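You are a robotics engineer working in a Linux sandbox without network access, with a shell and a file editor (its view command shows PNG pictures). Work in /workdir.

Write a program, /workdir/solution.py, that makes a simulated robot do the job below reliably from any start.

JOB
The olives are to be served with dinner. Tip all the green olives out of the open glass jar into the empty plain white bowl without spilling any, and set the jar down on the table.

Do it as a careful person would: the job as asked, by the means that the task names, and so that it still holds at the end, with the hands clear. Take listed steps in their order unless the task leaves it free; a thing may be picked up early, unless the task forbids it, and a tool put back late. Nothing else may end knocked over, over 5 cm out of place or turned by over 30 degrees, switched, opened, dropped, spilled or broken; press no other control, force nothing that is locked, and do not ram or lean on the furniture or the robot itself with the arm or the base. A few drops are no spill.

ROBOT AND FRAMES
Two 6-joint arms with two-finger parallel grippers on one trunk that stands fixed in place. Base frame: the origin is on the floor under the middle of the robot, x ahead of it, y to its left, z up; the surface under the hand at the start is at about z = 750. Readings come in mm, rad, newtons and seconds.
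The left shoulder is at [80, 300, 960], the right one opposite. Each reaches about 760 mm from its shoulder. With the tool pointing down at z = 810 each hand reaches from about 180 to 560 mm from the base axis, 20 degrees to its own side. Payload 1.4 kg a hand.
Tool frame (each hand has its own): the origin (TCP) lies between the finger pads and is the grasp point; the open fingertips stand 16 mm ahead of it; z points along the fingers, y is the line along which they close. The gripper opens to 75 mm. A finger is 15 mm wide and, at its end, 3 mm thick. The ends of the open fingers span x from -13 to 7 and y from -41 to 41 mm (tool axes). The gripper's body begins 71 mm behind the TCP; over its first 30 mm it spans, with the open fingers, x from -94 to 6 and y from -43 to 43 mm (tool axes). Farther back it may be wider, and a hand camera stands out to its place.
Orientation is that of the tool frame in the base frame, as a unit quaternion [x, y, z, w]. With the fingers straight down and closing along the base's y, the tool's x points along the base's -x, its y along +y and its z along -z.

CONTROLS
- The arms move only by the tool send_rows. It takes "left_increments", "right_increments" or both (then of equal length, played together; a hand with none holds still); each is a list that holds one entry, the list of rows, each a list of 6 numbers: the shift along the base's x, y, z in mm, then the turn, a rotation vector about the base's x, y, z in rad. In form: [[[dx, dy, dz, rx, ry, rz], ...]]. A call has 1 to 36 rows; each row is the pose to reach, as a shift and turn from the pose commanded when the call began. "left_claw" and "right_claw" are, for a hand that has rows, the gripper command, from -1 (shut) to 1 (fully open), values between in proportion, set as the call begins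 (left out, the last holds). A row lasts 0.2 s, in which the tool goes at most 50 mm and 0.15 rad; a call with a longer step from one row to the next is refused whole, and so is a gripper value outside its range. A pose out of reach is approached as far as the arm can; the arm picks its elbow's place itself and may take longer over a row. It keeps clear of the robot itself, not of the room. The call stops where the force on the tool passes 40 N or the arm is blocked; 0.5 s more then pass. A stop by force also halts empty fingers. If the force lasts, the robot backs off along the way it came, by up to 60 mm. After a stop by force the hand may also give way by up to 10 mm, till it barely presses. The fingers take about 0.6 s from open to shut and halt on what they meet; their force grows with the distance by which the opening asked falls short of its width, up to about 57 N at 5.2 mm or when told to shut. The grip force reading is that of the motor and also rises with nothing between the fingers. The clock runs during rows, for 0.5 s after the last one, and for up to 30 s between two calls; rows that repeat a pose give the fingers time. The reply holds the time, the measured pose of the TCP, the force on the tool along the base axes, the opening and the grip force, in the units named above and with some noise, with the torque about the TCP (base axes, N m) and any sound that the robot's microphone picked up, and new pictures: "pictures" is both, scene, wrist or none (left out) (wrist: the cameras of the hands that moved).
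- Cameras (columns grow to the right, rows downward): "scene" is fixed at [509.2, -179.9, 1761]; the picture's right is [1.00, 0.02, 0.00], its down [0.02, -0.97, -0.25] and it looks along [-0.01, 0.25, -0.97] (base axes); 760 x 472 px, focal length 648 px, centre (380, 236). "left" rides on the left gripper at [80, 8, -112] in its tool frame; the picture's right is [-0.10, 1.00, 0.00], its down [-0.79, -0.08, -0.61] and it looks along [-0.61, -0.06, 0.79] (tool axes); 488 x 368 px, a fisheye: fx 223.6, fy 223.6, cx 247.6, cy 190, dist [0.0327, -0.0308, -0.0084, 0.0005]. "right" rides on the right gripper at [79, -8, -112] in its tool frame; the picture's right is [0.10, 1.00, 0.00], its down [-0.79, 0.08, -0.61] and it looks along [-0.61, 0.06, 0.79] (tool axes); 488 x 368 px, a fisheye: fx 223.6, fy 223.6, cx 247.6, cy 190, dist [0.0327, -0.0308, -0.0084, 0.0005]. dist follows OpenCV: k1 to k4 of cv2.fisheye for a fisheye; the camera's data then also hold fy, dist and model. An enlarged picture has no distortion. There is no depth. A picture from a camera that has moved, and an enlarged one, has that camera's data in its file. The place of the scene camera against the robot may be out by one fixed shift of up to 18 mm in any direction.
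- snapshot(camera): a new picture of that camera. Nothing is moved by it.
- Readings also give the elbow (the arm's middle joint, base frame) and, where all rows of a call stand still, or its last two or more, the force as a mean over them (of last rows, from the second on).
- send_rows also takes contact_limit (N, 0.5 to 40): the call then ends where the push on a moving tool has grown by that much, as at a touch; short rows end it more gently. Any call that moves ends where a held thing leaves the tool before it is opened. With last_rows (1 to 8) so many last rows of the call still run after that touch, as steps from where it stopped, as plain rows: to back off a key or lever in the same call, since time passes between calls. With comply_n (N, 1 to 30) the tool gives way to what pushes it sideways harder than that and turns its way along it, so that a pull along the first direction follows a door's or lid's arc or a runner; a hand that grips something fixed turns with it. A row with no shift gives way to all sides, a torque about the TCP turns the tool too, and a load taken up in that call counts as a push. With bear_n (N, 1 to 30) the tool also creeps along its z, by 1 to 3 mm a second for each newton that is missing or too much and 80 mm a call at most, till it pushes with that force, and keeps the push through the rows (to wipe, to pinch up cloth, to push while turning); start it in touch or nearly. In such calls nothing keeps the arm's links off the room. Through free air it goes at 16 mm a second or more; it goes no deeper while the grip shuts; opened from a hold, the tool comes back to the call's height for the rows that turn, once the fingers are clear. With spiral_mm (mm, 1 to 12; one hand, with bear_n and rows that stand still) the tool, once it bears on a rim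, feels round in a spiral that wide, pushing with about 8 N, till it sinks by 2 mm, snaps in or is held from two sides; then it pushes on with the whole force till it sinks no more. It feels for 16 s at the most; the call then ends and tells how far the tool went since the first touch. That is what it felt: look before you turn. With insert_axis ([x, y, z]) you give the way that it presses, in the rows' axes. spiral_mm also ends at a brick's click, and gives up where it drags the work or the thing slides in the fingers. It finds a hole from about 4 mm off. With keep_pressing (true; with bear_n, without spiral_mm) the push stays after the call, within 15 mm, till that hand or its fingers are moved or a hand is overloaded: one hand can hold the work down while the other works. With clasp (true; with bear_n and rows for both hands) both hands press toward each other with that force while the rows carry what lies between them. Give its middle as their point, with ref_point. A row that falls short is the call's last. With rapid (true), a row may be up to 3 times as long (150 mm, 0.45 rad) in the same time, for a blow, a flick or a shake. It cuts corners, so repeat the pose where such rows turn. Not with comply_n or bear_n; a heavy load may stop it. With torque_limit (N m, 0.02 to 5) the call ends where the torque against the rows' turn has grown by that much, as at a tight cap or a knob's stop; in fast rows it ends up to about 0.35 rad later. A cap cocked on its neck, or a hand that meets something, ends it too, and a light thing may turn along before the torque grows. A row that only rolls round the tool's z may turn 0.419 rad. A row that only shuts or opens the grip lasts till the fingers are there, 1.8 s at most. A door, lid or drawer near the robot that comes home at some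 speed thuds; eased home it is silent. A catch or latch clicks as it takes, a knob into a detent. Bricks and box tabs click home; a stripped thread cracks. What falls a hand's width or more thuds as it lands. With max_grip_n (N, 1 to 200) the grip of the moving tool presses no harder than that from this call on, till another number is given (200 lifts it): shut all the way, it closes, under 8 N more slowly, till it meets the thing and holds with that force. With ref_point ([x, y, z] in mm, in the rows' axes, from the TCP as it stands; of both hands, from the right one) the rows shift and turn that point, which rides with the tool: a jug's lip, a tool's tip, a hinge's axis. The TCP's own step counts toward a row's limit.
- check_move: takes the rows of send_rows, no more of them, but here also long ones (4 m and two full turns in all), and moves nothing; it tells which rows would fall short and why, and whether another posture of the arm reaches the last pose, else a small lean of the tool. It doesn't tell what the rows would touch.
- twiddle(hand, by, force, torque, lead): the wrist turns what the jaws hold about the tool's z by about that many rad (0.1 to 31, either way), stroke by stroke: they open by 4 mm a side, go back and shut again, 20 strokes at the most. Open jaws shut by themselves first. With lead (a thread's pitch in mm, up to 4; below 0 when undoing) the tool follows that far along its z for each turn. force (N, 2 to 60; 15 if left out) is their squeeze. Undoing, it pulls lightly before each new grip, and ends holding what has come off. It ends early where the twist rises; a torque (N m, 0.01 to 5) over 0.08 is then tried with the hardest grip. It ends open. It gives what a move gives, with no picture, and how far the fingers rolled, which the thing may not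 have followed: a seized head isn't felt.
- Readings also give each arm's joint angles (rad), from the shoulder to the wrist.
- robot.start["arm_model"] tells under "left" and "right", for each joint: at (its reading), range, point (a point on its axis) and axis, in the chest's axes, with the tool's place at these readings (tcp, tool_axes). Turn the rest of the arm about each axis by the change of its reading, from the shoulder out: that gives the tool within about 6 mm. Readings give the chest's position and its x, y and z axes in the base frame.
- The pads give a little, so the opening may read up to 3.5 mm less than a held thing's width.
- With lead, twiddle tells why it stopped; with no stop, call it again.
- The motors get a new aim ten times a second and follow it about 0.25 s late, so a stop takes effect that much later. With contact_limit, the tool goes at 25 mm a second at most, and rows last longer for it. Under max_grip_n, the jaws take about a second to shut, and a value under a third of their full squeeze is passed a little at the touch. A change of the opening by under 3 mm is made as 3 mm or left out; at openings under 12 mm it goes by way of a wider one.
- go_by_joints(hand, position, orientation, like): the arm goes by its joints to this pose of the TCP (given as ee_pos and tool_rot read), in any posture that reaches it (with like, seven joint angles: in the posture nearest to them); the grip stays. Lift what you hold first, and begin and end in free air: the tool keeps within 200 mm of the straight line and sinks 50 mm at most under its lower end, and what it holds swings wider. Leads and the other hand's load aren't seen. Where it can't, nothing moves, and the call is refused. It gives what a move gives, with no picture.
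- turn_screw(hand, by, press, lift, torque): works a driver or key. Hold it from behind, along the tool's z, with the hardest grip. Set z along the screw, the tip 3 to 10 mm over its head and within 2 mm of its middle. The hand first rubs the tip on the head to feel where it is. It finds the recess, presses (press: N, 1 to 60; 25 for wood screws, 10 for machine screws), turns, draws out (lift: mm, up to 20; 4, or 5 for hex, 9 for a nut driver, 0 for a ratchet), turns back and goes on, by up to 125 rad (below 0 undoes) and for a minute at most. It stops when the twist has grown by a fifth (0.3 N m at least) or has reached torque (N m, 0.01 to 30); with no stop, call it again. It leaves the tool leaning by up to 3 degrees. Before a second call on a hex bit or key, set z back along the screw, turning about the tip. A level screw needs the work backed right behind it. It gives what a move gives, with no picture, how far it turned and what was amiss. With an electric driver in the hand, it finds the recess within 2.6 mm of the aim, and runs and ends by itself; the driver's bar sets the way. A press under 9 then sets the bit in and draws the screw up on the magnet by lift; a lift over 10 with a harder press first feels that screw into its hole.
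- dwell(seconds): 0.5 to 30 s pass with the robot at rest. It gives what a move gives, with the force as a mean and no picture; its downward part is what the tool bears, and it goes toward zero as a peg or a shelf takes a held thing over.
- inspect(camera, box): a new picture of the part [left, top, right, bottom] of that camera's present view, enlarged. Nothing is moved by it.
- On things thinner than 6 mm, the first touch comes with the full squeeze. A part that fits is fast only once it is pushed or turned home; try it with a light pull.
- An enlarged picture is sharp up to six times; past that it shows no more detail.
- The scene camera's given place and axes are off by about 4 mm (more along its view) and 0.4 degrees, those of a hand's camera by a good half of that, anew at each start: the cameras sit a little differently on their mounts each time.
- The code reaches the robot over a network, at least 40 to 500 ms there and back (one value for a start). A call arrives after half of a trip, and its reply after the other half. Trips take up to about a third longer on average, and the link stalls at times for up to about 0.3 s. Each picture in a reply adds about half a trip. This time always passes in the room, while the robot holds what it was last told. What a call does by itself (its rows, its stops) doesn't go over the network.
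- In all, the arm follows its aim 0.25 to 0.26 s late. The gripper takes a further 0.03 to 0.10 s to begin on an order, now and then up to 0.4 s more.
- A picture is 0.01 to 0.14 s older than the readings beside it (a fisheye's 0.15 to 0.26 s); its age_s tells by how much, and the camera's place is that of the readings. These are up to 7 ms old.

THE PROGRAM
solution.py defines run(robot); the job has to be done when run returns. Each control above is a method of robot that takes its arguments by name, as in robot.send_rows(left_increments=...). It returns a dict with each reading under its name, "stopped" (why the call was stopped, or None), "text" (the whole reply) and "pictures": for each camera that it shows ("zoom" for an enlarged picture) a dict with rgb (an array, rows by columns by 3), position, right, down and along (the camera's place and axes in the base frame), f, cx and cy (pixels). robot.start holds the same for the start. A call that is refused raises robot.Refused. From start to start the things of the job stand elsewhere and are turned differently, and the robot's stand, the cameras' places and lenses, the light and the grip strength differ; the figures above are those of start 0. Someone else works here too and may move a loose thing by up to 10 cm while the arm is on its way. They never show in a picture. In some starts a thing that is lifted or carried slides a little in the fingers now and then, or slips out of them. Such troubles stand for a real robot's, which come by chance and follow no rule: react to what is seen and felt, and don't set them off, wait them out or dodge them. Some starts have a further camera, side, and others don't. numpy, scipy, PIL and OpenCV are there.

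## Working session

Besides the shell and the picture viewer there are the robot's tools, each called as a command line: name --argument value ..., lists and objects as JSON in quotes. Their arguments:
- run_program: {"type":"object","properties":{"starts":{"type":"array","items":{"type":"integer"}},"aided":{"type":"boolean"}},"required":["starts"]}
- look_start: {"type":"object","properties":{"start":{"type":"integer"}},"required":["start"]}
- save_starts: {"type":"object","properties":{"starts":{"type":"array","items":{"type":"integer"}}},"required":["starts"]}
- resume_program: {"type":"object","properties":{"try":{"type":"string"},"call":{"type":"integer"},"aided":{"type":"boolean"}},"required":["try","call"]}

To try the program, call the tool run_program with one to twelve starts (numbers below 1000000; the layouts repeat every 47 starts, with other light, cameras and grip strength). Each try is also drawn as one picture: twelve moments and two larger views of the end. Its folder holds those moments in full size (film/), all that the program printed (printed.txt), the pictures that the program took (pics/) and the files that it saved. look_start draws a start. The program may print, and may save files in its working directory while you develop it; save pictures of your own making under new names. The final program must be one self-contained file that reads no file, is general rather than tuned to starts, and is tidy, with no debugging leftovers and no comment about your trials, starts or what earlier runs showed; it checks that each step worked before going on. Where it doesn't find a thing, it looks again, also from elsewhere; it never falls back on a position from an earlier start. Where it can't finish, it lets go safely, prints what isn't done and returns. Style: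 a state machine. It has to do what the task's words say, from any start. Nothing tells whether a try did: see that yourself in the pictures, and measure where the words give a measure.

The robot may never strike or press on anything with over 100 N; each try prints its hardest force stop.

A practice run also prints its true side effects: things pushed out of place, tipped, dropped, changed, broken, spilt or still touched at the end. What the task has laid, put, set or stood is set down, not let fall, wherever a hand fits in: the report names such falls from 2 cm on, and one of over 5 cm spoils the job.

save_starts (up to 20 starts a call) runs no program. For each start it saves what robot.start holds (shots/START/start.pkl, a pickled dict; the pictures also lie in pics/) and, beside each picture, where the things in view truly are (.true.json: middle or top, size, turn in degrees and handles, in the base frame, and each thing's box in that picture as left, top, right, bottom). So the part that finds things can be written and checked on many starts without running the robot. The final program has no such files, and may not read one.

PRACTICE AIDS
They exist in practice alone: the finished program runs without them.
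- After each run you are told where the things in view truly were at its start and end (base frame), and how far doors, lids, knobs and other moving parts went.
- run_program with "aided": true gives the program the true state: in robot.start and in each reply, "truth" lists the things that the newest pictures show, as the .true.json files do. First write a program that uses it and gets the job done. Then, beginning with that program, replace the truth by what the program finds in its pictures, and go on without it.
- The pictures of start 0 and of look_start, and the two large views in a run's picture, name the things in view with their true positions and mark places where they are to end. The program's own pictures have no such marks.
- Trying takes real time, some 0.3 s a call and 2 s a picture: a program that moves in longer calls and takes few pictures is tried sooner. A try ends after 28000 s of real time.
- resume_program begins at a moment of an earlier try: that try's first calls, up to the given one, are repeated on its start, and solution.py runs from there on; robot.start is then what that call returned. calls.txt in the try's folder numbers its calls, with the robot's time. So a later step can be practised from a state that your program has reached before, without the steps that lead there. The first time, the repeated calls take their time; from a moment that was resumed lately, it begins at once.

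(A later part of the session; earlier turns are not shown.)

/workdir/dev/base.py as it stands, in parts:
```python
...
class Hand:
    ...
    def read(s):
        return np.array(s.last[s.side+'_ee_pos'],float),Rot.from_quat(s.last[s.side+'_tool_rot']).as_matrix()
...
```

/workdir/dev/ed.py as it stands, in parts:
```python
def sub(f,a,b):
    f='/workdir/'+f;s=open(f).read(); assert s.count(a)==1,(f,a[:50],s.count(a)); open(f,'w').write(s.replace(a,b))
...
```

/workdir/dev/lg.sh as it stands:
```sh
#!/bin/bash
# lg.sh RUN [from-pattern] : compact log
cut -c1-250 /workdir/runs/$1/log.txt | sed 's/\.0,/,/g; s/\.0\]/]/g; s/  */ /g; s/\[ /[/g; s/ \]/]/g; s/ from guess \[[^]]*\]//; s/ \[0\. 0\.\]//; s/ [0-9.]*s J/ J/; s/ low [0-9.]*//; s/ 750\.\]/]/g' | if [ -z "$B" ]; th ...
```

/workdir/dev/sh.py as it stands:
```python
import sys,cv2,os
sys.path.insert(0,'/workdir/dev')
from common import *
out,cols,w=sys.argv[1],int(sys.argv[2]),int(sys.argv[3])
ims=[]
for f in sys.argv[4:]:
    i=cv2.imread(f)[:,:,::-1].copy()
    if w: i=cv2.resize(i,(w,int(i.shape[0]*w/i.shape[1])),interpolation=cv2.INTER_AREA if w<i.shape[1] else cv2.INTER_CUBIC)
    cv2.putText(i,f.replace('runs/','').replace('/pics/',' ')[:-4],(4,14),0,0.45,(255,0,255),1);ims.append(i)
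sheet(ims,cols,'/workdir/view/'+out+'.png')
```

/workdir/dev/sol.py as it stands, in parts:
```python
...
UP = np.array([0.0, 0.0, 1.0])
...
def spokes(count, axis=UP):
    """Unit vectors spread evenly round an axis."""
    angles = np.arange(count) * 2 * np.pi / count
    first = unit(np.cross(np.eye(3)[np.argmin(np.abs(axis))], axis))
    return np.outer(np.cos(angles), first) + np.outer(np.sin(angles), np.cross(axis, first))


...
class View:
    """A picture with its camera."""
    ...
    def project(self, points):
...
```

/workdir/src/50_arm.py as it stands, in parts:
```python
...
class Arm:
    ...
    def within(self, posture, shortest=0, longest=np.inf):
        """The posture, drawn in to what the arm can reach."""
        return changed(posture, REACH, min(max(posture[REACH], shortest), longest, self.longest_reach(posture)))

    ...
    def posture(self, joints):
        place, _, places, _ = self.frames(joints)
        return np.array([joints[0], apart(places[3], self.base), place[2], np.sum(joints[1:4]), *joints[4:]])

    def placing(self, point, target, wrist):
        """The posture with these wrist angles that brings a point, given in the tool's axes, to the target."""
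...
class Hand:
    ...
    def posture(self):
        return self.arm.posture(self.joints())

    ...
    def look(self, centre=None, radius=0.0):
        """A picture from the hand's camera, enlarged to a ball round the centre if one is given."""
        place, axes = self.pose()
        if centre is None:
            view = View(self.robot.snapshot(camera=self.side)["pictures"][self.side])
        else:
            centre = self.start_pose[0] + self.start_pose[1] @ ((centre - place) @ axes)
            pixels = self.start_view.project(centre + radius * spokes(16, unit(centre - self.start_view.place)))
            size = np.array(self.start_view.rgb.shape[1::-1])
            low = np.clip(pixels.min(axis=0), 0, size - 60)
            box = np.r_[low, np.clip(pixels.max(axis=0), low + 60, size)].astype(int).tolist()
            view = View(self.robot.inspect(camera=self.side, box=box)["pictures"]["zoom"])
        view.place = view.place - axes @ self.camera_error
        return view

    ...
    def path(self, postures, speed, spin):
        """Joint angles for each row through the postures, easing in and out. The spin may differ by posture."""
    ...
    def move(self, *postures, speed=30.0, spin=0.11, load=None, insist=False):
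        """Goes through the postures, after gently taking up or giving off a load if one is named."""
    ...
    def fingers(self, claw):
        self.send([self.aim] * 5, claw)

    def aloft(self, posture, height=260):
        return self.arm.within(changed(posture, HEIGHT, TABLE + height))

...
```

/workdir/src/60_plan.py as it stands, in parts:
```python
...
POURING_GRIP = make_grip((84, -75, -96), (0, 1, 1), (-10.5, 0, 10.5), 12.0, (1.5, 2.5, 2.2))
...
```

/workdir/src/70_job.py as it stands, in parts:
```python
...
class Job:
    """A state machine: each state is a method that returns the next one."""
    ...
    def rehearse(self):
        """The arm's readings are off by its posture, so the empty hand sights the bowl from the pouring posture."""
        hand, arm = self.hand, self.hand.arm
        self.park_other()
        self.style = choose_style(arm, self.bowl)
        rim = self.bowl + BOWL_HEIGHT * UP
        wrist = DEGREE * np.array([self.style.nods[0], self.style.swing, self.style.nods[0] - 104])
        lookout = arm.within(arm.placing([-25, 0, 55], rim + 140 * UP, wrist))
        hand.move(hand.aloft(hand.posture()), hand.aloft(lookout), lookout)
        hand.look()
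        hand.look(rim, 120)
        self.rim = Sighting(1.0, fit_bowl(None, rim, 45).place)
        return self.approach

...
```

```bash
cd /workdir; for s in 3 2 8 36 30 43 11; do echo "#### $s"; dev/lg.sh 043_start$s '== pour' | grep -v 'find_\|==' | head -9 | cut -c1-170; done
```

```text
#### 3
 #31 move t 53.9 n 31 [500.1 -104.5 887.6] err [2.8 0.5 2.2] wr [-9.6 -67.4 -39.] sag 0.117 W 5.0 gap 62.9 J[538, -126, 937] tilt 145
 #32 move t 56.9 n 12 [498.5 -104. 892.9] err [1.3 0.1 3.2] wr [-11.1 -68. -21.7] sag 0.092 W 4.5 gap 62.9 J[516, -123, 951] tilt 163
 #33 move t 63.9 n 32 [514.9 -111.9 900.1] err [-0.5 -0.9 5.6] wr [-3.1 -67.9 -63.8] sag 0.111 W 3.8 gap 62.9 J[576, -138, 922] tilt 114
 #34 fit_slide q 0.20 [511.2 -120. 899.] [-49.4 13.9] SLIDE -0.5 J[576, -138, 922] tilt 114
 #34 fit_mouth q 0.35 [512.9 -123.3 899.3] [-49.1 14.] off [0.4 0.3 4.1] lean [-0.4 -3.9 -1.7] J[576, -138, 922] tilt 114
 #36 move t 67.4 n 10 [525.9 149.8 909.] err [-1.3 -1.3 -0.1] wr [83.8 -76.9 -92.5] sag 0.067 W 3.8 gap 62.9 J[532, 142, 839] tilt 1
 #37 fit_slide q 0.57 [524.7 140.7 910.1] [-1.2 -2.3] SLIDE -0.2 J[532, 142, 839] tilt 1
 #38 move t 70.4 n 11 [528.8 150. 887.5] err [1.6 -1.1 8.6] wr [82.4 -77.3 -92.9] sag 0.056 W 2.4 gap 62.9 J[536, 142, 817] tilt 1
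 #39 move t 72.4 n 7 [528.7 151.4 885.9] err [-0.3 1.4 -1.1] wr [82.9 -77.7 -92.9] sag 0.006 W 0.0 gap 62.9 J[536, 143, 817] tilt 0
#### 2
 #55 move t 105.6 n 32 [448.2 -64.1 891.4] err [0.7 -1.3 6.7] wr [-5.4 -77.8 -38.8] sag 0.093 W 4.9 gap 62.9 J[479, -100, 942] tilt 142
 #56 move t 108.9 n 13 [448.7 -61.7 889.4] err [0.1 -0.1 4.5] wr [-6.2 -78.1 -19.2] sag 0.075 W 4.0 gap 62.9 J[458, -93, 951] tilt 159
 #57 move t 116.8 n 36 [464.1 -73. 896.1] err [0.6 -0.5 2.1] wr [-1.8 -77.6 -69.2] sag 0.093 W 3.6 gap 62.9 J[517, -117, 913] tilt 109
 #58 fit_slide q 0.17 [462. -82.8 893.4] [-45.1 26.] SLIDE -0.7 J[517, -117, 913] tilt 109
 #58 fit_mouth q 0.36 [462.5 -87.4 894.9] [-44.8 26.7] off [-2. 1.8 7.] lean [0.7 2. 2.8] J[517, -117, 913] tilt 109
 #60 move t 120.8 n 10 [490. 106.2 910.6] err [0.4 0.2 -0.8] wr [84.4 -74. -95.9] sag 0.066 W 3.7 gap 62.9 J[489, 92, 838] tilt 4
 #61 fit_slide q 0.14 [489.3 96.4 908.2] [-2.9 0.2] SLIDE -0.0 J[489, 92, 838] tilt 4
 #61 fit_mouth q 0.38 [489.6 96.2 906.] [-0.1 6.1] off [-2.8 0.1 3.4] lean [0.1 7.2 0.4] J[489, 92, 838] tilt 4
 #62 move t 124.4 n 10 [490.5 106. 891.] err [0.9 -0. 7.7] wr [83.4 -74. -96.5] sag 0.065 W 2.4 gap 62.9 J[491, 92, 818] tilt 4
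#### 8
 #102 move t 174.2 n 32 [518.4 -41. 893.8] err [3.4 -1.5 9.4] wr [-6.7 -77.7 -37.6] sag 0.090 W 5.0 gap 63.2 J[551, -76, 950] tilt 150
 #103 move t 177.5 n 13 [517.5 -38.7 888.1] err [1.4 -0.6 3.6] wr [-5.9 -78.1 -17.4] sag 0.076 W 4.3 gap 63.2 J[528, -71, 952] tilt 165
 #104 move t 185.3 n 36 [531.2 -48.8 895.4] err [-0.5 -1.3 1.6] wr [-0.7 -77.7 -66.] sag 0.096 W 4.1 gap 63.2 J[592, -90, 918] tilt 114
 #105 fit_slide q 0.25 [531.5 -57.4 892.7] [-47.6 20.4] SLIDE -0.2 J[592, -90, 918] tilt 114
 #107 move t 188.5 n 10 [592.1 171.9 914.3] err [-0.7 0.3 -1.8] wr [83.5 -78.1 -100.6] sag 0.076 W 4.3 gap 63.2 J[591, 152, 838] tilt 4
 #108 fit_slide q 0.28 [590.6 163.6 915.8] [1.9 2.7] SLIDE -3.5 J[590, 152, 838] tilt 4
 #109 move t 191.4 n 10 [593.8 171.8 894.7] err [1.2 0.4 9.8] wr [83.5 -78.2 -98.4] sag 0.063 W 2.9 gap 63.2 J[595, 153, 818] tilt 3
 #110 move t 193.4 n 7 [594.3 172.2 894.] err [0.7 0.6 -0.8] wr [82.7 -78.2 -99.4] sag 0.011 W 0.0 gap 63.2 J[595, 153, 818] tilt 3
 #111 fingers 1 74.9 0.0 [594.3 172.4 894.1] J[595, 149, 816] tilt 0
#### 36
 #33 move t 55.9 n 32 [408.6 -68.4 893.1] err [2.3 -1.4 7.4] wr [-6. -77.7 -39.] sag 0.092 W 4.6 gap 63.0 J[433, -95, 941] tilt 143
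 #34 move t 59.1 n 13 [406.3 -66.5 885.] err [-0.8 -0.8 -1.] wr [-4.2 -77.8 -17.8] sag 0.079 W 4.9 gap 63.0 J[413, -86, 942] tilt 159
 #35 move t 66.8 n 36 [422.4 -78.2 898.7] err [0.2 -0.8 4.3] wr [-1.6 -78.1 -67.2] sag 0.085 W 4.0 gap 63.0 J[466, -114, 918] tilt 111
 #36 fit_slide q 0.23 [415.9 -82.1 897.6] [-46. 28.3] SLIDE -1.2 J[466, -114, 918] tilt 111
 #36 fit_mouth q 0.34 [416.3 -84.3 896.9] [-46.2 27.2] off [3.6 -0.1 0.] lean [-0.8 -0.4 -2.9] J[466, -114, 918] tilt 111
 #38 move t 70.1 n 10 [419.3 143.7 904.7] err [-0.2 0.3 3.5] wr [83.7 -74.7 -93.7] sag 0.059 W 3.2 gap 63.0 J[424, 136, 838] tilt 4
 #39 fit_slide q 0.28 [419.6 136.9 904.9] [1. 0.4] SLIDE 2.2 J[424, 136, 838] tilt 4
 #39 fit_mouth q 0.51 [418.1 139.8 908.7] [-2.9 -1.7] off [3.8 1.2 -4.8] lean [0. -1.2 0.1] J[424, 136, 838] tilt 4
 #40 move t 73.4 n 11 [421.9 143.9 883.9] err [2.3 0.5 12.2] wr [82.9 -76.2 -94.3] sag 0.020 W 1.0 gap 63.0 J[428, 137, 819] tilt 4
#### 30
 #27 move t 47.4 n 32 [593.5 -182.4 891.7] err [1.1 0.7 7.] wr [-5.1 -78.3 -36.4] sag 0.082 W 4.4 gap 63.1 J[639, -182, 946] tilt 148
 #28 move t 50.6 n 13 [591.8 -181.9 885.7] err [-0.2 -0.4 0.9] wr [-5.7 -78. -17.9] sag 0.079 W 4.2 gap 63.1 J[625, -198, 946] tilt 160
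 #29 move t 58.5 n 36 [609.3 -176.1 896.6] err [-0.1 -0.7 2.6] wr [-1.4 -78.1 -66.1] sag 0.086 W 3.7 gap 63.1 J[677, -169, 919] tilt 114
 #30 fit_slide q 0.00 [611. -183.5 895.2] [-46.7 -22.1] SLIDE -4.0 J[677, -169, 919] tilt 114
 #30 fit_mouth q 0.35 [615.2 -188.3 890.3] [-44.4 -22.4] off [5.1 4.1 5.6] lean [1.3 -1.3 5.] J[677, -169, 919] tilt 114
 #32 move t 62.2 n 11 [463.8 69.7 902.9] err [-1.1 0.1 -5.7] wr [83.5 -75.6 -98.4] sag 0.079 W 4.6 gap 62.7 J[476, 57, 818] tilt 2
 #33 fit_slide q 0.50 [469.8 65.2 894.2] [-0.7 1.1] SLIDE 7.0 J[476, 57, 818] tilt 2
 #34 move t 65.1 n 10 [465.2 70.9 901.8] err [0.4 1. 9.7] wr [83.9 -76.7 -96.5] sag 0.068 W 3.2 gap 62.7 J[480, 58, 817] tilt 1
 #35 move t 67.3 n 8 [464.9 71. 900.9] err [-0.4 0.4 -1.3] wr [83.3 -76.8 -97.3] sag 0.007 W 0.0 gap 62.7 J[480, 58, 817] tilt 1
#### 43
 #29 move t 46.8 n 32 [551.3 -131.9 998.2] err [-2.1 101.7 114.2] wr [28.1 -80. -84.5] sag 0.001 W 0.0 gap 13.1 J[572, -11, 816] tilt 0
 #30 move t 48.5 n 5 [551.4 -132.5 1006.2] err [0.1 -1.1 -3.8] wr [27.9 -79.9 -85.1] sag 0.018 W 0.0 gap 0.0 J[572, -11, 816] tilt 0
 #31 fingers 1 75.0 0.1 [551.6 -132.8 1008.4] J[572, -11, 816] tilt 0
 #33 move t 58.1 n 28 [338.7 -495.9 1008.] err [3.4 -3.2 -2.] wr [89.4 -0. -0.1] sag 0.015 W 0.0 gap 75.0 J[572, -11, 816] tilt 0
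 #37 move t 65.8 n 25 [515.1 -42.1 928.3] err [-1.9 3.1 -1.3] wr [30.1 0.5 0.8] sag 0.012 W 0.0 gap 75.0 J[572, -11, 816] tilt 0
 #38 fit_jar q 0.47 [573.4 -10.3 880.8] [1. 0.9] off [16.3 -1.6 95.2] lean [0.6 1.2 -1.] J[572, -11, 816] tilt 0
 #40 move t 71.4 n 12 [579.4 -6.3 897.4] err [-0.5 0.4 -0.8] wr [31.1 -0.3 -0.3] sag 0.019 W 0.0 gap 75.0 J[572, -11, 816] tilt 0
 #41 fit_jar q 0.46 [573.8 -10. 882.2] [1. 0.5] off [25.1 -0.4 16.1] lean [-0.2 -0. 0.3] J[572, -11, 816] tilt 0
 #42 move t 74.9 n 7 [580.4 -7.1 874.3] err [0. -0.8 -2.3] wr [31.5 -0. 0.1] sag 0.011 W 0.0 gap 75.0 J[572, -11, 816] tilt 0
#### 11
 #25 move t 44.4 n 32 [529.8 -71.1 893.1] err [3.2 -1.2 7.5] wr [-10.2 -67.3 -40.4] sag 0.114 W 5.1 gap 62.9 J[573, -95, 937] tilt 144
 #26 move t 47.4 n 12 [527.3 -68.7 890.5] err [0.6 0. 0.8] wr [-10.2 -67.8 -22.3] sag 0.106 W 5.0 gap 62.9 J[551, -93, 942] tilt 159
 #27 move t 54.9 n 34 [545.5 -77. 902.5] err [0.7 -1.3 8.] wr [-4. -67.9 -66.5] sag 0.108 W 3.9 gap 62.9 J[611, -105, 918] tilt 113
 #28 fit_slide q 0.27 [544.8 -84.8 901.6] [-49.2 15.6] SLIDE 1.2 J[611, -105, 918] tilt 113
 #28 fit_mouth q 0.30 [546.8 -83.4 902.] [-47.2 20.6] off [-1.9 1.2 -1.] lean [0.1 6.9 0.4] J[611, -105, 918] tilt 113
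 #30 move t 58.6 n 11 [420.4 195.2 914.7] err [1.4 0.1 -0.1] wr [83.9 -75.1 -93.2] sag 0.072 W 3.9 gap 62.9 J[429, 186, 841] tilt 1
 #31 fit_slide q 0.44 [421.9 187.6 914.5] [-2.6 1.2] SLIDE 0.5 J[429, 186, 841] tilt 1
 #32 move t 61.6 n 11 [418.7 195.3 890.2] err [-0.4 0.2 5.6] wr [84.3 -76.2 -92.3] sag 0.050 W 2.7 gap 62.9 J[429, 186, 817] tilt 1
 #33 move t 63.6 n 7 [419.3 195.7 889.5] err [1.1 0.5 -0.5] wr [83.3 -76.2 -93.4] sag 0.008 W 0.0 gap 62.9 J[429, 186, 817] tilt 1
```

```bash
cd /workdir; for s in 3 2 8 36 30 43 11; do ls runs/043_start$s/pics/*.png | sed -n '8,10p' | tr '\n' ' '; echo; done; python3 dev/sh.py a 4 400 $(for s in 3 2 8 36 30 43; do f=$(ls runs/043_start$s/pics/*_left.png runs/043_start$s/pics/*_right.png | grep -v 000_ | sort | head -1); n=$(basename $f | cut -c1-3); echo $f runs/043_start$s/pics/$(printf %03d $((10#$n+1)))_zoom.png; done)
```

```text
runs/043_start3/pics/011_left.png runs/043_start3/pics/012_zoom.png runs/043_start3/pics/015_zoom.png 
runs/043_start2/pics/012_left.png runs/043_start2/pics/013_zoom.png runs/043_start2/pics/016_zoom.png 
runs/043_start8/pics/011_left.png runs/043_start8/pics/012_zoom.png runs/043_start8/pics/015_zoom.png 
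runs/043_start36/pics/011_left.png runs/043_start36/pics/012_zoom.png runs/043_start36/pics/015_zoom.png 
runs/043_start30/pics/011_right.png runs/043_start30/pics/012_zoom.png runs/043_start30/pics/015_zoom.png 
runs/043_start43/pics/010_side.png runs/043_start43/pics/013_right.png runs/043_start43/pics/014_zoom.png 
runs/043_start11/pics/011_left.png runs/043_start11/pics/012_zoom.png runs/043_start11/pics/015_zoom.png 
```

View /workdir/view/a.png

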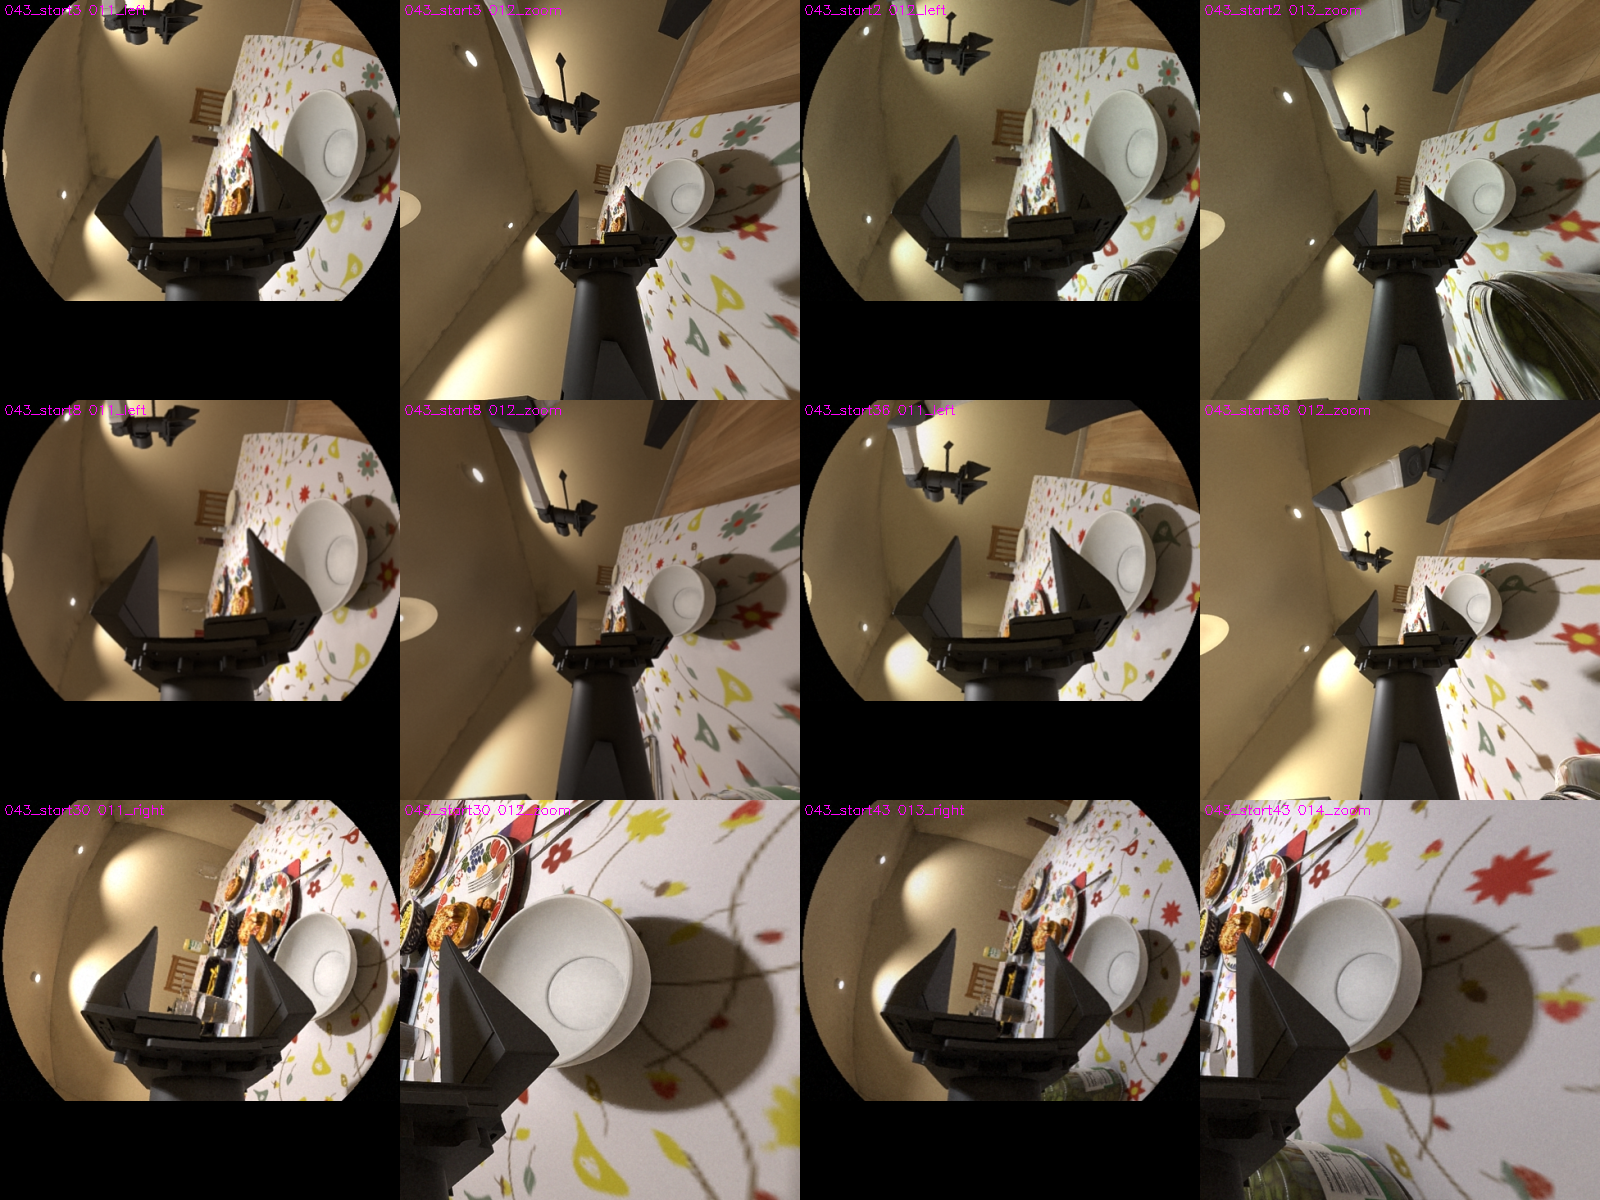

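View /workdir/runs/043_start30/film.png

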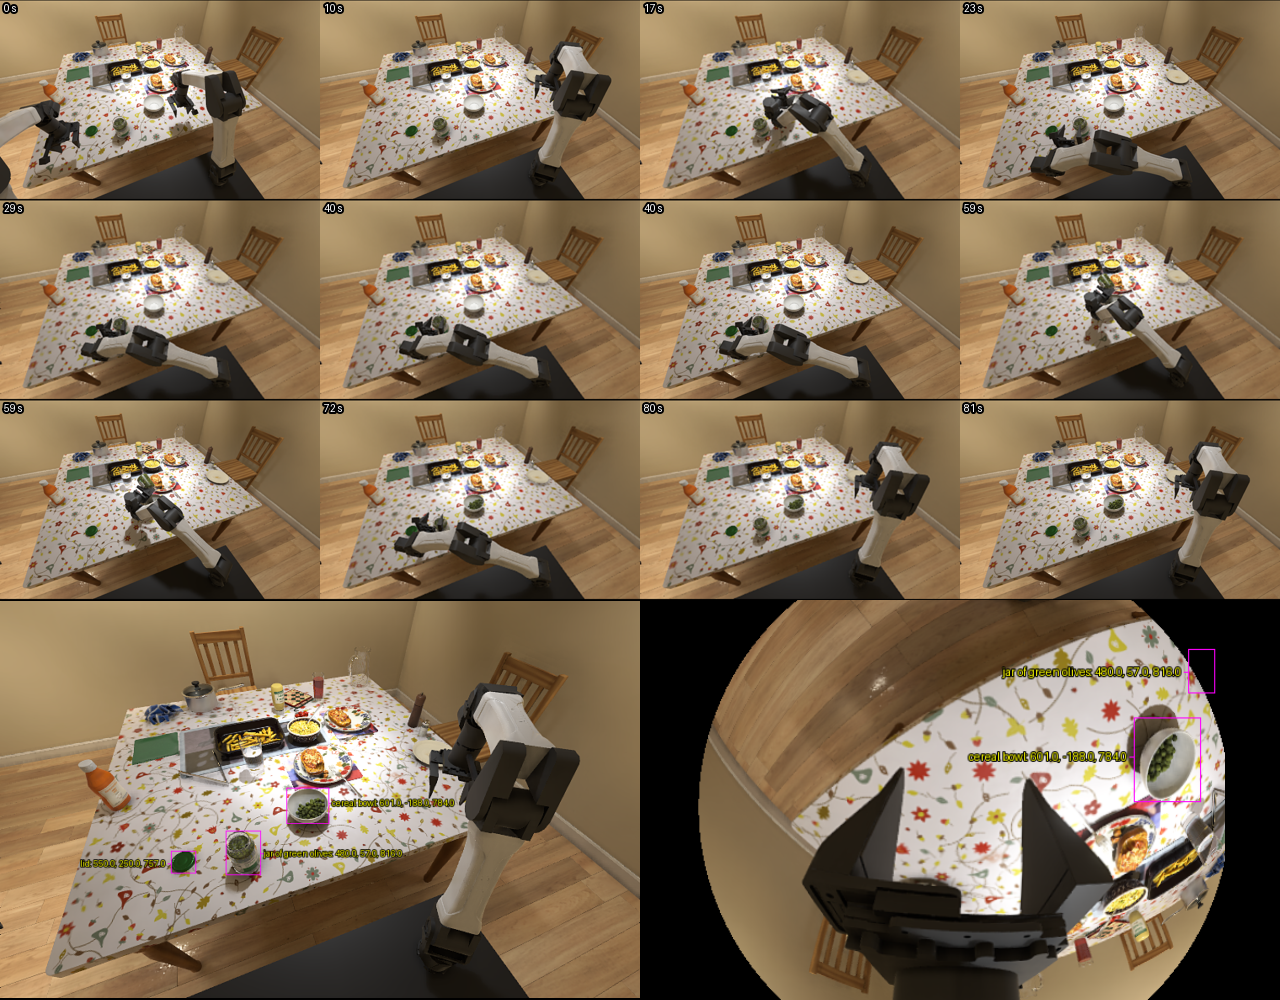

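```bash
cd /workdir; python3 - <<'E'
import sys; sys.path.insert(0,'dev')
from ed import *
sub('src/70_job.py','''        lookout = arm.within(arm.placing([-25, 0, 55], rim + 140 * UP, wrist))
        hand.move(hand.aloft(hand.posture()), hand.aloft(lookout), lookout)
        hand.look()
        hand.look(rim, 120)
''','''        lookout = arm.within(arm.placing([-20, 0, 75], rim + 160 * UP, wrist))
        hand.fingers(-1)
        hand.move(hand.aloft(hand.posture()), hand.aloft(lookout), lookout)
        hand.look()
        hand.look(rim, 105)
        hand.fingers(1)
''')
sub('src/50_arm.py','''            size = np.array(self.start_view.rgb.shape[1::-1])
''','''            size, middle = np.array(self.start_view.rgb.shape[1::-1]), self.start_view.centre
            pixels = np.clip(pixels, middle - 0.97 * self.start_view.focal, middle + 0.97 * self.start_view.focal)
''')
open('dev/x10.py','w').write(open('dev/x9.py').read()+'''
_plan = Job.plan
def plan(self):
    _plan(self); self.hand, self.grip = self.pourer, POURING_GRIP
    v = View(self.robot.start["pictures"]["scene"]); px = v.project(self.bowl + 40 * UP + 95 * spokes(16))
    self.robot.inspect(camera="scene", box=np.r_[px.min(0), px.max(0)].astype(int).tolist())
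    self.rehearse()
Job.plan = plan
''')
E
dev/build.sh x10
```

```text
1216 solution.py
```

run_program --starts '[0,1,2,3,14,8,13,21,45,36,34,10]' --aided true

```text
start 0: the program ran to its end; ended at 22 s after 13 calls; force stops 0; side effects: none; picture: runs/044_start0/film.png
truly, at the start (base frame, mm): jar of green olives middle [684.0, 201.0, 816.0], turned -161.0 degrees; cereal bowl middle [602.0, -66.0, 784.0], turned -52.0 degrees; lid middle [550.0, 250.0, 757.0], turned -90.0 degrees; dinner fork middle [705.0, -383.0, 772.0], turned 19.0 degrees; piece of stuffing middle [763.0, -320.0, 769.0], turned -51.0 degrees; piece of stuffing middle [784.0, -327.0, 768.0], turned -90.0 degrees
truly, at the end (base frame, mm): jar of green olives middle [684.0, 201.0, 816.0], turned -161.0 degrees; cereal bowl middle [602.0, -66.0, 784.0], turned -52.0 degrees; lid middle [550.0, 250.0, 757.0], turned -90.0 degrees; pint glass middle [907.0, -52.0, 829.0], turned -90.0 degrees; piece of stuffing middle [763.0, -320.0, 769.0], turned -51.0 degrees; dinner fork middle [705.0, -383.0, 772.0], turned 19.0 degrees; piece of stuffing middle [784.0, -327.0, 768.0], turned -90.0 degrees

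start 1: the program ran to its end; ended at 21 s after 13 calls; force stops 0; side effects: none; picture: runs/044_start1/film.png
truly, at the start (base frame, mm): jar of green olives middle [676.0, 103.0, 816.0], turned -160.0 degrees; cereal bowl middle [673.0, -111.0, 784.0], turned 55.0 degrees; lid middle [500.0, 200.0, 757.0], turned -90.0 degrees; dinner fork middle [655.0, -433.0, 772.0], turned 19.0 degrees; piece of stuffing middle [713.0, -370.0, 769.0], turned -51.0 degrees; piece of stuffing middle [734.0, -377.0, 768.0], turned -90.0 degrees; place mat middle [781.0, -376.0, 752.0], turned -90.0 degrees; dinner plate middle [790.0, -384.0, 765.0], turned -90.0 degrees; stuffed squash middle [803.0, -339.0, 783.0]
truly, at the end (base frame, mm): jar of green olives middle [676.0, 103.0, 816.0], turned -160.0 degrees; cereal bowl middle [673.0, -111.0, 784.0], turned 55.0 degrees; pint glass middle [857.0, -102.0, 829.0], turned -90.0 degrees; piece of stuffing middle [713.0, -370.0, 769.0], turned -51.0 degrees; piece of stuffing middle [734.0, -377.0, 768.0], turned -90.0 degrees; stuffed squash middle [803.0, -339.0, 783.0]; lid middle [500.0, 200.0, 757.0], turned -90.0 degrees; dinner fork middle [655.0, -433.0, 772.0], turned 19.0 degrees; place mat middle [781.0, -376.0, 752.0], turned -90.0 degrees; dinner plate middle [790.0, -384.0, 765.0], turned -90.0 degrees

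start 2: the program ran to its end; ended at 23 s after 13 calls; force stops 0; side effects: none; picture: runs/044_start2/film.png
truly, at the start (base frame, mm): jar of green olives middle [485.0, 98.0, 816.0], turned 50.0 degrees; cereal bowl middle [448.0, -74.0, 784.0], turned -156.0 degrees; lid middle [500.0, 300.0, 757.0], turned -90.0 degrees; dinner fork middle [655.0, -333.0, 772.0], turned 19.0 degrees; piece of stuffing middle [713.0, -270.0, 769.0], turned -51.0 degrees; piece of stuffing middle [734.0, -277.0, 768.0], turned -90.0 degrees; place mat middle [781.0, -276.0, 752.0], turned -90.0 degrees; dinner plate middle [790.0, -284.0, 765.0], turned -90.0 degrees; stuffed squash middle [803.0, -239.0, 783.0]
truly, at the end (base frame, mm): jar of green olives middle [485.0, 98.0, 816.0], turned 50.0 degrees; cereal bowl middle [448.0, -74.0, 784.0], turned -156.0 degrees; lid middle [500.0, 300.0, 757.0], turned -90.0 degrees; piece of stuffing middle [713.0, -270.0, 769.0], turned -51.0 degrees; dinner fork middle [655.0, -333.0, 772.0], turned 19.0 degrees; pint glass middle [857.0, -2.0, 829.0], turned -90.0 degrees

start 3: the program ran to its end; ended at 21 s after 13 calls; force stops 0; side effects: none; picture: runs/044_start3/film.png
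truly, at the start (base frame, mm): jar of green olives middle [534.0, 143.0, 816.0], turned -122.0 degrees; cereal bowl middle [499.0, -116.0, 784.0], turned -101.0 degrees; lid middle [550.0, 250.0, 757.0], turned -90.0 degrees; dinner fork middle [705.0, -383.0, 772.0], turned 19.0 degrees; piece of stuffing middle [763.0, -320.0, 769.0], turned -51.0 degrees; piece of stuffing middle [784.0, -327.0, 768.0], turned -90.0 degrees
truly, at the end (base frame, mm): jar of green olives middle [534.0, 143.0, 816.0], turned -122.0 degrees; cereal bowl middle [499.0, -116.0, 784.0], turned -101.0 degrees; lid middle [550.0, 250.0, 757.0], turned -90.0 degrees; piece of stuffing middle [763.0, -320.0, 769.0], turned -51.0 degrees; pint glass middle [907.0, -52.0, 829.0], turned -90.0 degrees

start 14: the program ran to its end; ended at 21 s after 13 calls; force stops 0; side effects: none; picture: runs/044_start14/film.png
truly, at the start (base frame, mm): jar of green olives middle [524.0, 81.0, 816.0], turned -131.0 degrees; cereal bowl middle [500.0, -169.0, 784.0], turned 135.0 degrees; lid middle [550.0, 250.0, 757.0], turned -90.0 degrees; dinner fork middle [705.0, -383.0, 772.0], turned 19.0 degrees; piece of stuffing middle [763.0, -320.0, 769.0], turned -51.0 degrees; piece of stuffing middle [784.0, -327.0, 768.0], turned -90.0 degrees
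truly, at the end (base frame, mm): jar of green olives middle [524.0, 81.0, 816.0], turned -131.0 degrees; cereal bowl middle [500.0, -169.0, 784.0], turned 135.0 degrees; lid middle [550.0, 250.0, 757.0], turned -90.0 degrees; dinner fork middle [705.0, -383.0, 772.0], turned 19.0 degrees; piece of stuffing middle [763.0, -320.0, 769.0], turned -51.0 degrees

start 8: the program ran to its end; ended at 21 s after 13 calls; force stops 0; side effects: none; picture: runs/044_start8/film.png
truly, at the start (base frame, mm): jar of green olives middle [592.0, 191.0, 816.0], turned 29.0 degrees; cereal bowl middle [517.0, -49.0, 784.0], turned 122.0 degrees; lid middle [550.0, 300.0, 757.0], turned -90.0 degrees; dinner fork middle [705.0, -333.0, 772.0], turned 19.0 degrees; piece of stuffing middle [763.0, -270.0, 769.0], turned -51.0 degrees; piece of stuffing middle [784.0, -277.0, 768.0], turned -90.0 degrees
truly, at the end (base frame, mm): jar of green olives middle [592.0, 191.0, 816.0], turned 29.0 degrees; cereal bowl middle [517.0, -49.0, 784.0], turned 122.0 degrees; lid middle [550.0, 300.0, 757.0], turned -90.0 degrees; pint glass middle [907.0, -2.0, 829.0], turned -90.0 degrees; piece of stuffing middle [763.0, -270.0, 769.0], turned -51.0 degrees

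start 13: the program ran to its end; ended at 21 s after 13 calls; force stops 0; side effects: none; picture: runs/044_start13/film.png
truly, at the start (base frame, mm): jar of green olives middle [583.0, 87.0, 816.0], turned 13.0 degrees; cereal bowl middle [495.0, -140.0, 784.0], turned -156.0 degrees; lid middle [550.0, 200.0, 757.0], turned -90.0 degrees; dinner fork middle [705.0, -433.0, 772.0], turned 19.0 degrees; piece of stuffing middle [763.0, -370.0, 769.0], turned -51.0 degrees; piece of stuffing middle [784.0, -377.0, 768.0], turned -90.0 degrees
truly, at the end (base frame, mm): jar of green olives middle [583.0, 87.0, 816.0], turned 13.0 degrees; cereal bowl middle [495.0, -140.0, 784.0], turned -156.0 degrees; lid middle [550.0, 200.0, 757.0], turned -90.0 degrees; dinner fork middle [705.0, -433.0, 772.0], turned 19.0 degrees

start 21: the program ran to its end; ended at 25 s after 13 calls; force stops 0; side effects: none; picture: runs/044_start21/film.png
truly, at the start (base frame, mm): jar of green olives middle [701.0, 189.0, 816.0], turned 114.0 degrees; cereal bowl middle [634.0, -25.0, 784.0], turned 108.0 degrees; lid middle [550.0, 300.0, 757.0], turned -90.0 degrees; dinner fork middle [705.0, -333.0, 772.0], turned 19.0 degrees; piece of stuffing middle [763.0, -270.0, 769.0], turned -51.0 degrees; piece of stuffing middle [784.0, -277.0, 768.0], turned -90.0 degrees
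truly, at the end (base frame, mm): jar of green olives middle [701.0, 189.0, 816.0], turned 114.0 degrees; cereal bowl middle [634.0, -25.0, 784.0], turned 108.0 degrees; lid middle [550.0, 300.0, 757.0], turned -90.0 degrees; piece of stuffing middle [763.0, -270.0, 769.0], turned -51.0 degrees; pint glass middle [907.0, -2.0, 829.0], turned -90.0 degrees; piece of stuffing middle [784.0, -277.0, 768.0], turned -90.0 degrees; dinner fork middle [705.0, -333.0, 772.0], turned 19.0 degrees; stuffed squash middle [853.0, -239.0, 783.0]; place mat middle [831.0, -276.0, 752.0], turned -90.0 degrees

start 45: the program ran to its end; ended at 26 s after 13 calls; force stops 0; side effects: none; picture: runs/044_start45/film.png
truly, at the start (base frame, mm): jar of green olives middle [564.0, 126.0, 816.0], turned -6.0 degrees; cereal bowl middle [769.0, -18.0, 784.0], turned -108.0 degrees; lid middle [600.0, 300.0, 757.0], turned -90.0 degrees; dinner fork middle [755.0, -333.0, 772.0], turned 19.0 degrees; piece of stuffing middle [813.0, -270.0, 769.0], turned -51.0 degrees
truly, at the end (base frame, mm): jar of green olives middle [564.0, 126.0, 816.0], turned -6.0 degrees; cereal bowl middle [769.0, -18.0, 784.0], turned -108.0 degrees; piece of stuffing middle [813.0, -270.0, 769.0], turned -51.0 degrees; pint glass middle [957.0, -2.0, 829.0], turned -90.0 degrees; piece of stuffing middle [834.0, -277.0, 768.0], turned -90.0 degrees; stuffed squash middle [903.0, -239.0, 783.0]; dinner fork middle [755.0, -333.0, 772.0], turned 19.0 degrees; place mat middle [881.0, -276.0, 752.0], turned -90.0 degrees; dinner plate middle [890.0, -284.0, 765.0], turned -90.0 degrees; lid middle [600.0, 300.0, 757.0], turned -90.0 degrees; chip middle [1096.0, -81.0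, 771.0], turned -87.0 degrees; chip middle [1099.0, 3.0, 777.0], turned -93.0 degrees

start 36: the program ran to its end; ended at 20 s after 13 calls; force stops 0; side effects: none; picture: runs/044_start36/film.png
truly, at the start (base frame, mm): jar of green olives middle [422.0, 146.0, 816.0], turned 167.0 degrees; cereal bowl middle [406.0, -77.0, 784.0], turned -107.0 degrees; lid middle [500.0, 250.0, 757.0], turned -90.0 degrees; dinner fork middle [655.0, -383.0, 772.0], turned 19.0 degrees; piece of stuffing middle [713.0, -320.0, 769.0], turned -51.0 degrees; piece of stuffing middle [734.0, -327.0, 768.0], turned -90.0 degrees; place mat middle [781.0, -326.0, 752.0], turned -90.0 degrees; dinner plate middle [790.0, -334.0, 765.0], turned -90.0 degrees; stuffed squash middle [803.0, -289.0, 783.0]
truly, at the end (base frame, mm): jar of green olives middle [422.0, 146.0, 816.0], turned 167.0 degrees; cereal bowl middle [406.0, -77.0, 784.0], turned -107.0 degrees; lid middle [500.0, 250.0, 757.0], turned -90.0 degrees; dinner fork middle [655.0, -383.0, 772.0], turned 19.0 degrees

start 34: the program ran to its end; ended at 23 s after 13 calls; force stops 0; side effects: none; picture: runs/044_start34/film.png
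truly, at the start (base frame, mm): jar of green olives middle [742.0, 97.0, 816.0], turned -124.0 degrees; cereal bowl middle [486.0, -181.0, 784.0], turned -84.0 degrees; lid middle [550.0, 250.0, 757.0], turned -90.0 degrees; dinner fork middle [705.0, -383.0, 772.0], turned 19.0 degrees; piece of stuffing middle [763.0, -320.0, 769.0], turned -51.0 degrees; piece of stuffing middle [784.0, -327.0, 768.0], turned -90.0 degrees
truly, at the end (base frame, mm): jar of green olives middle [742.0, 97.0, 816.0], turned -124.0 degrees; cereal bowl middle [486.0, -181.0, 784.0], turned -84.0 degrees; lid middle [550.0, 250.0, 757.0], turned -90.0 degrees; dinner fork middle [705.0, -383.0, 772.0], turned 19.0 degrees; piece of stuffing middle [763.0, -320.0, 769.0], turned -51.0 degrees

start 10: the program ran to its end; ended at 21 s after 13 calls; force stops 0; side effects: none; picture: runs/044_start10/film.png
truly, at the start (base frame, mm): jar of green olives middle [702.0, 164.0, 816.0], turned -26.0 degrees; cereal bowl middle [507.0, -67.0, 784.0], turned 68.0 degrees; lid middle [550.0, 300.0, 757.0], turned -90.0 degrees; dinner fork middle [705.0, -333.0, 772.0], turned 19.0 degrees; piece of stuffing middle [763.0, -270.0, 769.0], turned -51.0 degrees; piece of stuffing middle [784.0, -277.0, 768.0], turned -90.0 degrees
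truly, at the end (base frame, mm): jar of green olives middle [702.0, 164.0, 816.0], turned -26.0 degrees; cereal bowl middle [507.0, -67.0, 784.0], turned 68.0 degrees; lid middle [550.0, 300.0, 757.0], turned -90.0 degrees; piece of stuffing middle [763.0, -270.0, 769.0], turned -51.0 degrees; pint glass middle [907.0, -2.0, 829.0], turned -90.0 degrees; dinner fork middle [705.0, -333.0, 772.0], turned 19.0 degrees; piece of stuffing middle [784.0, -277.0, 768.0], turned -90.0 degrees
```

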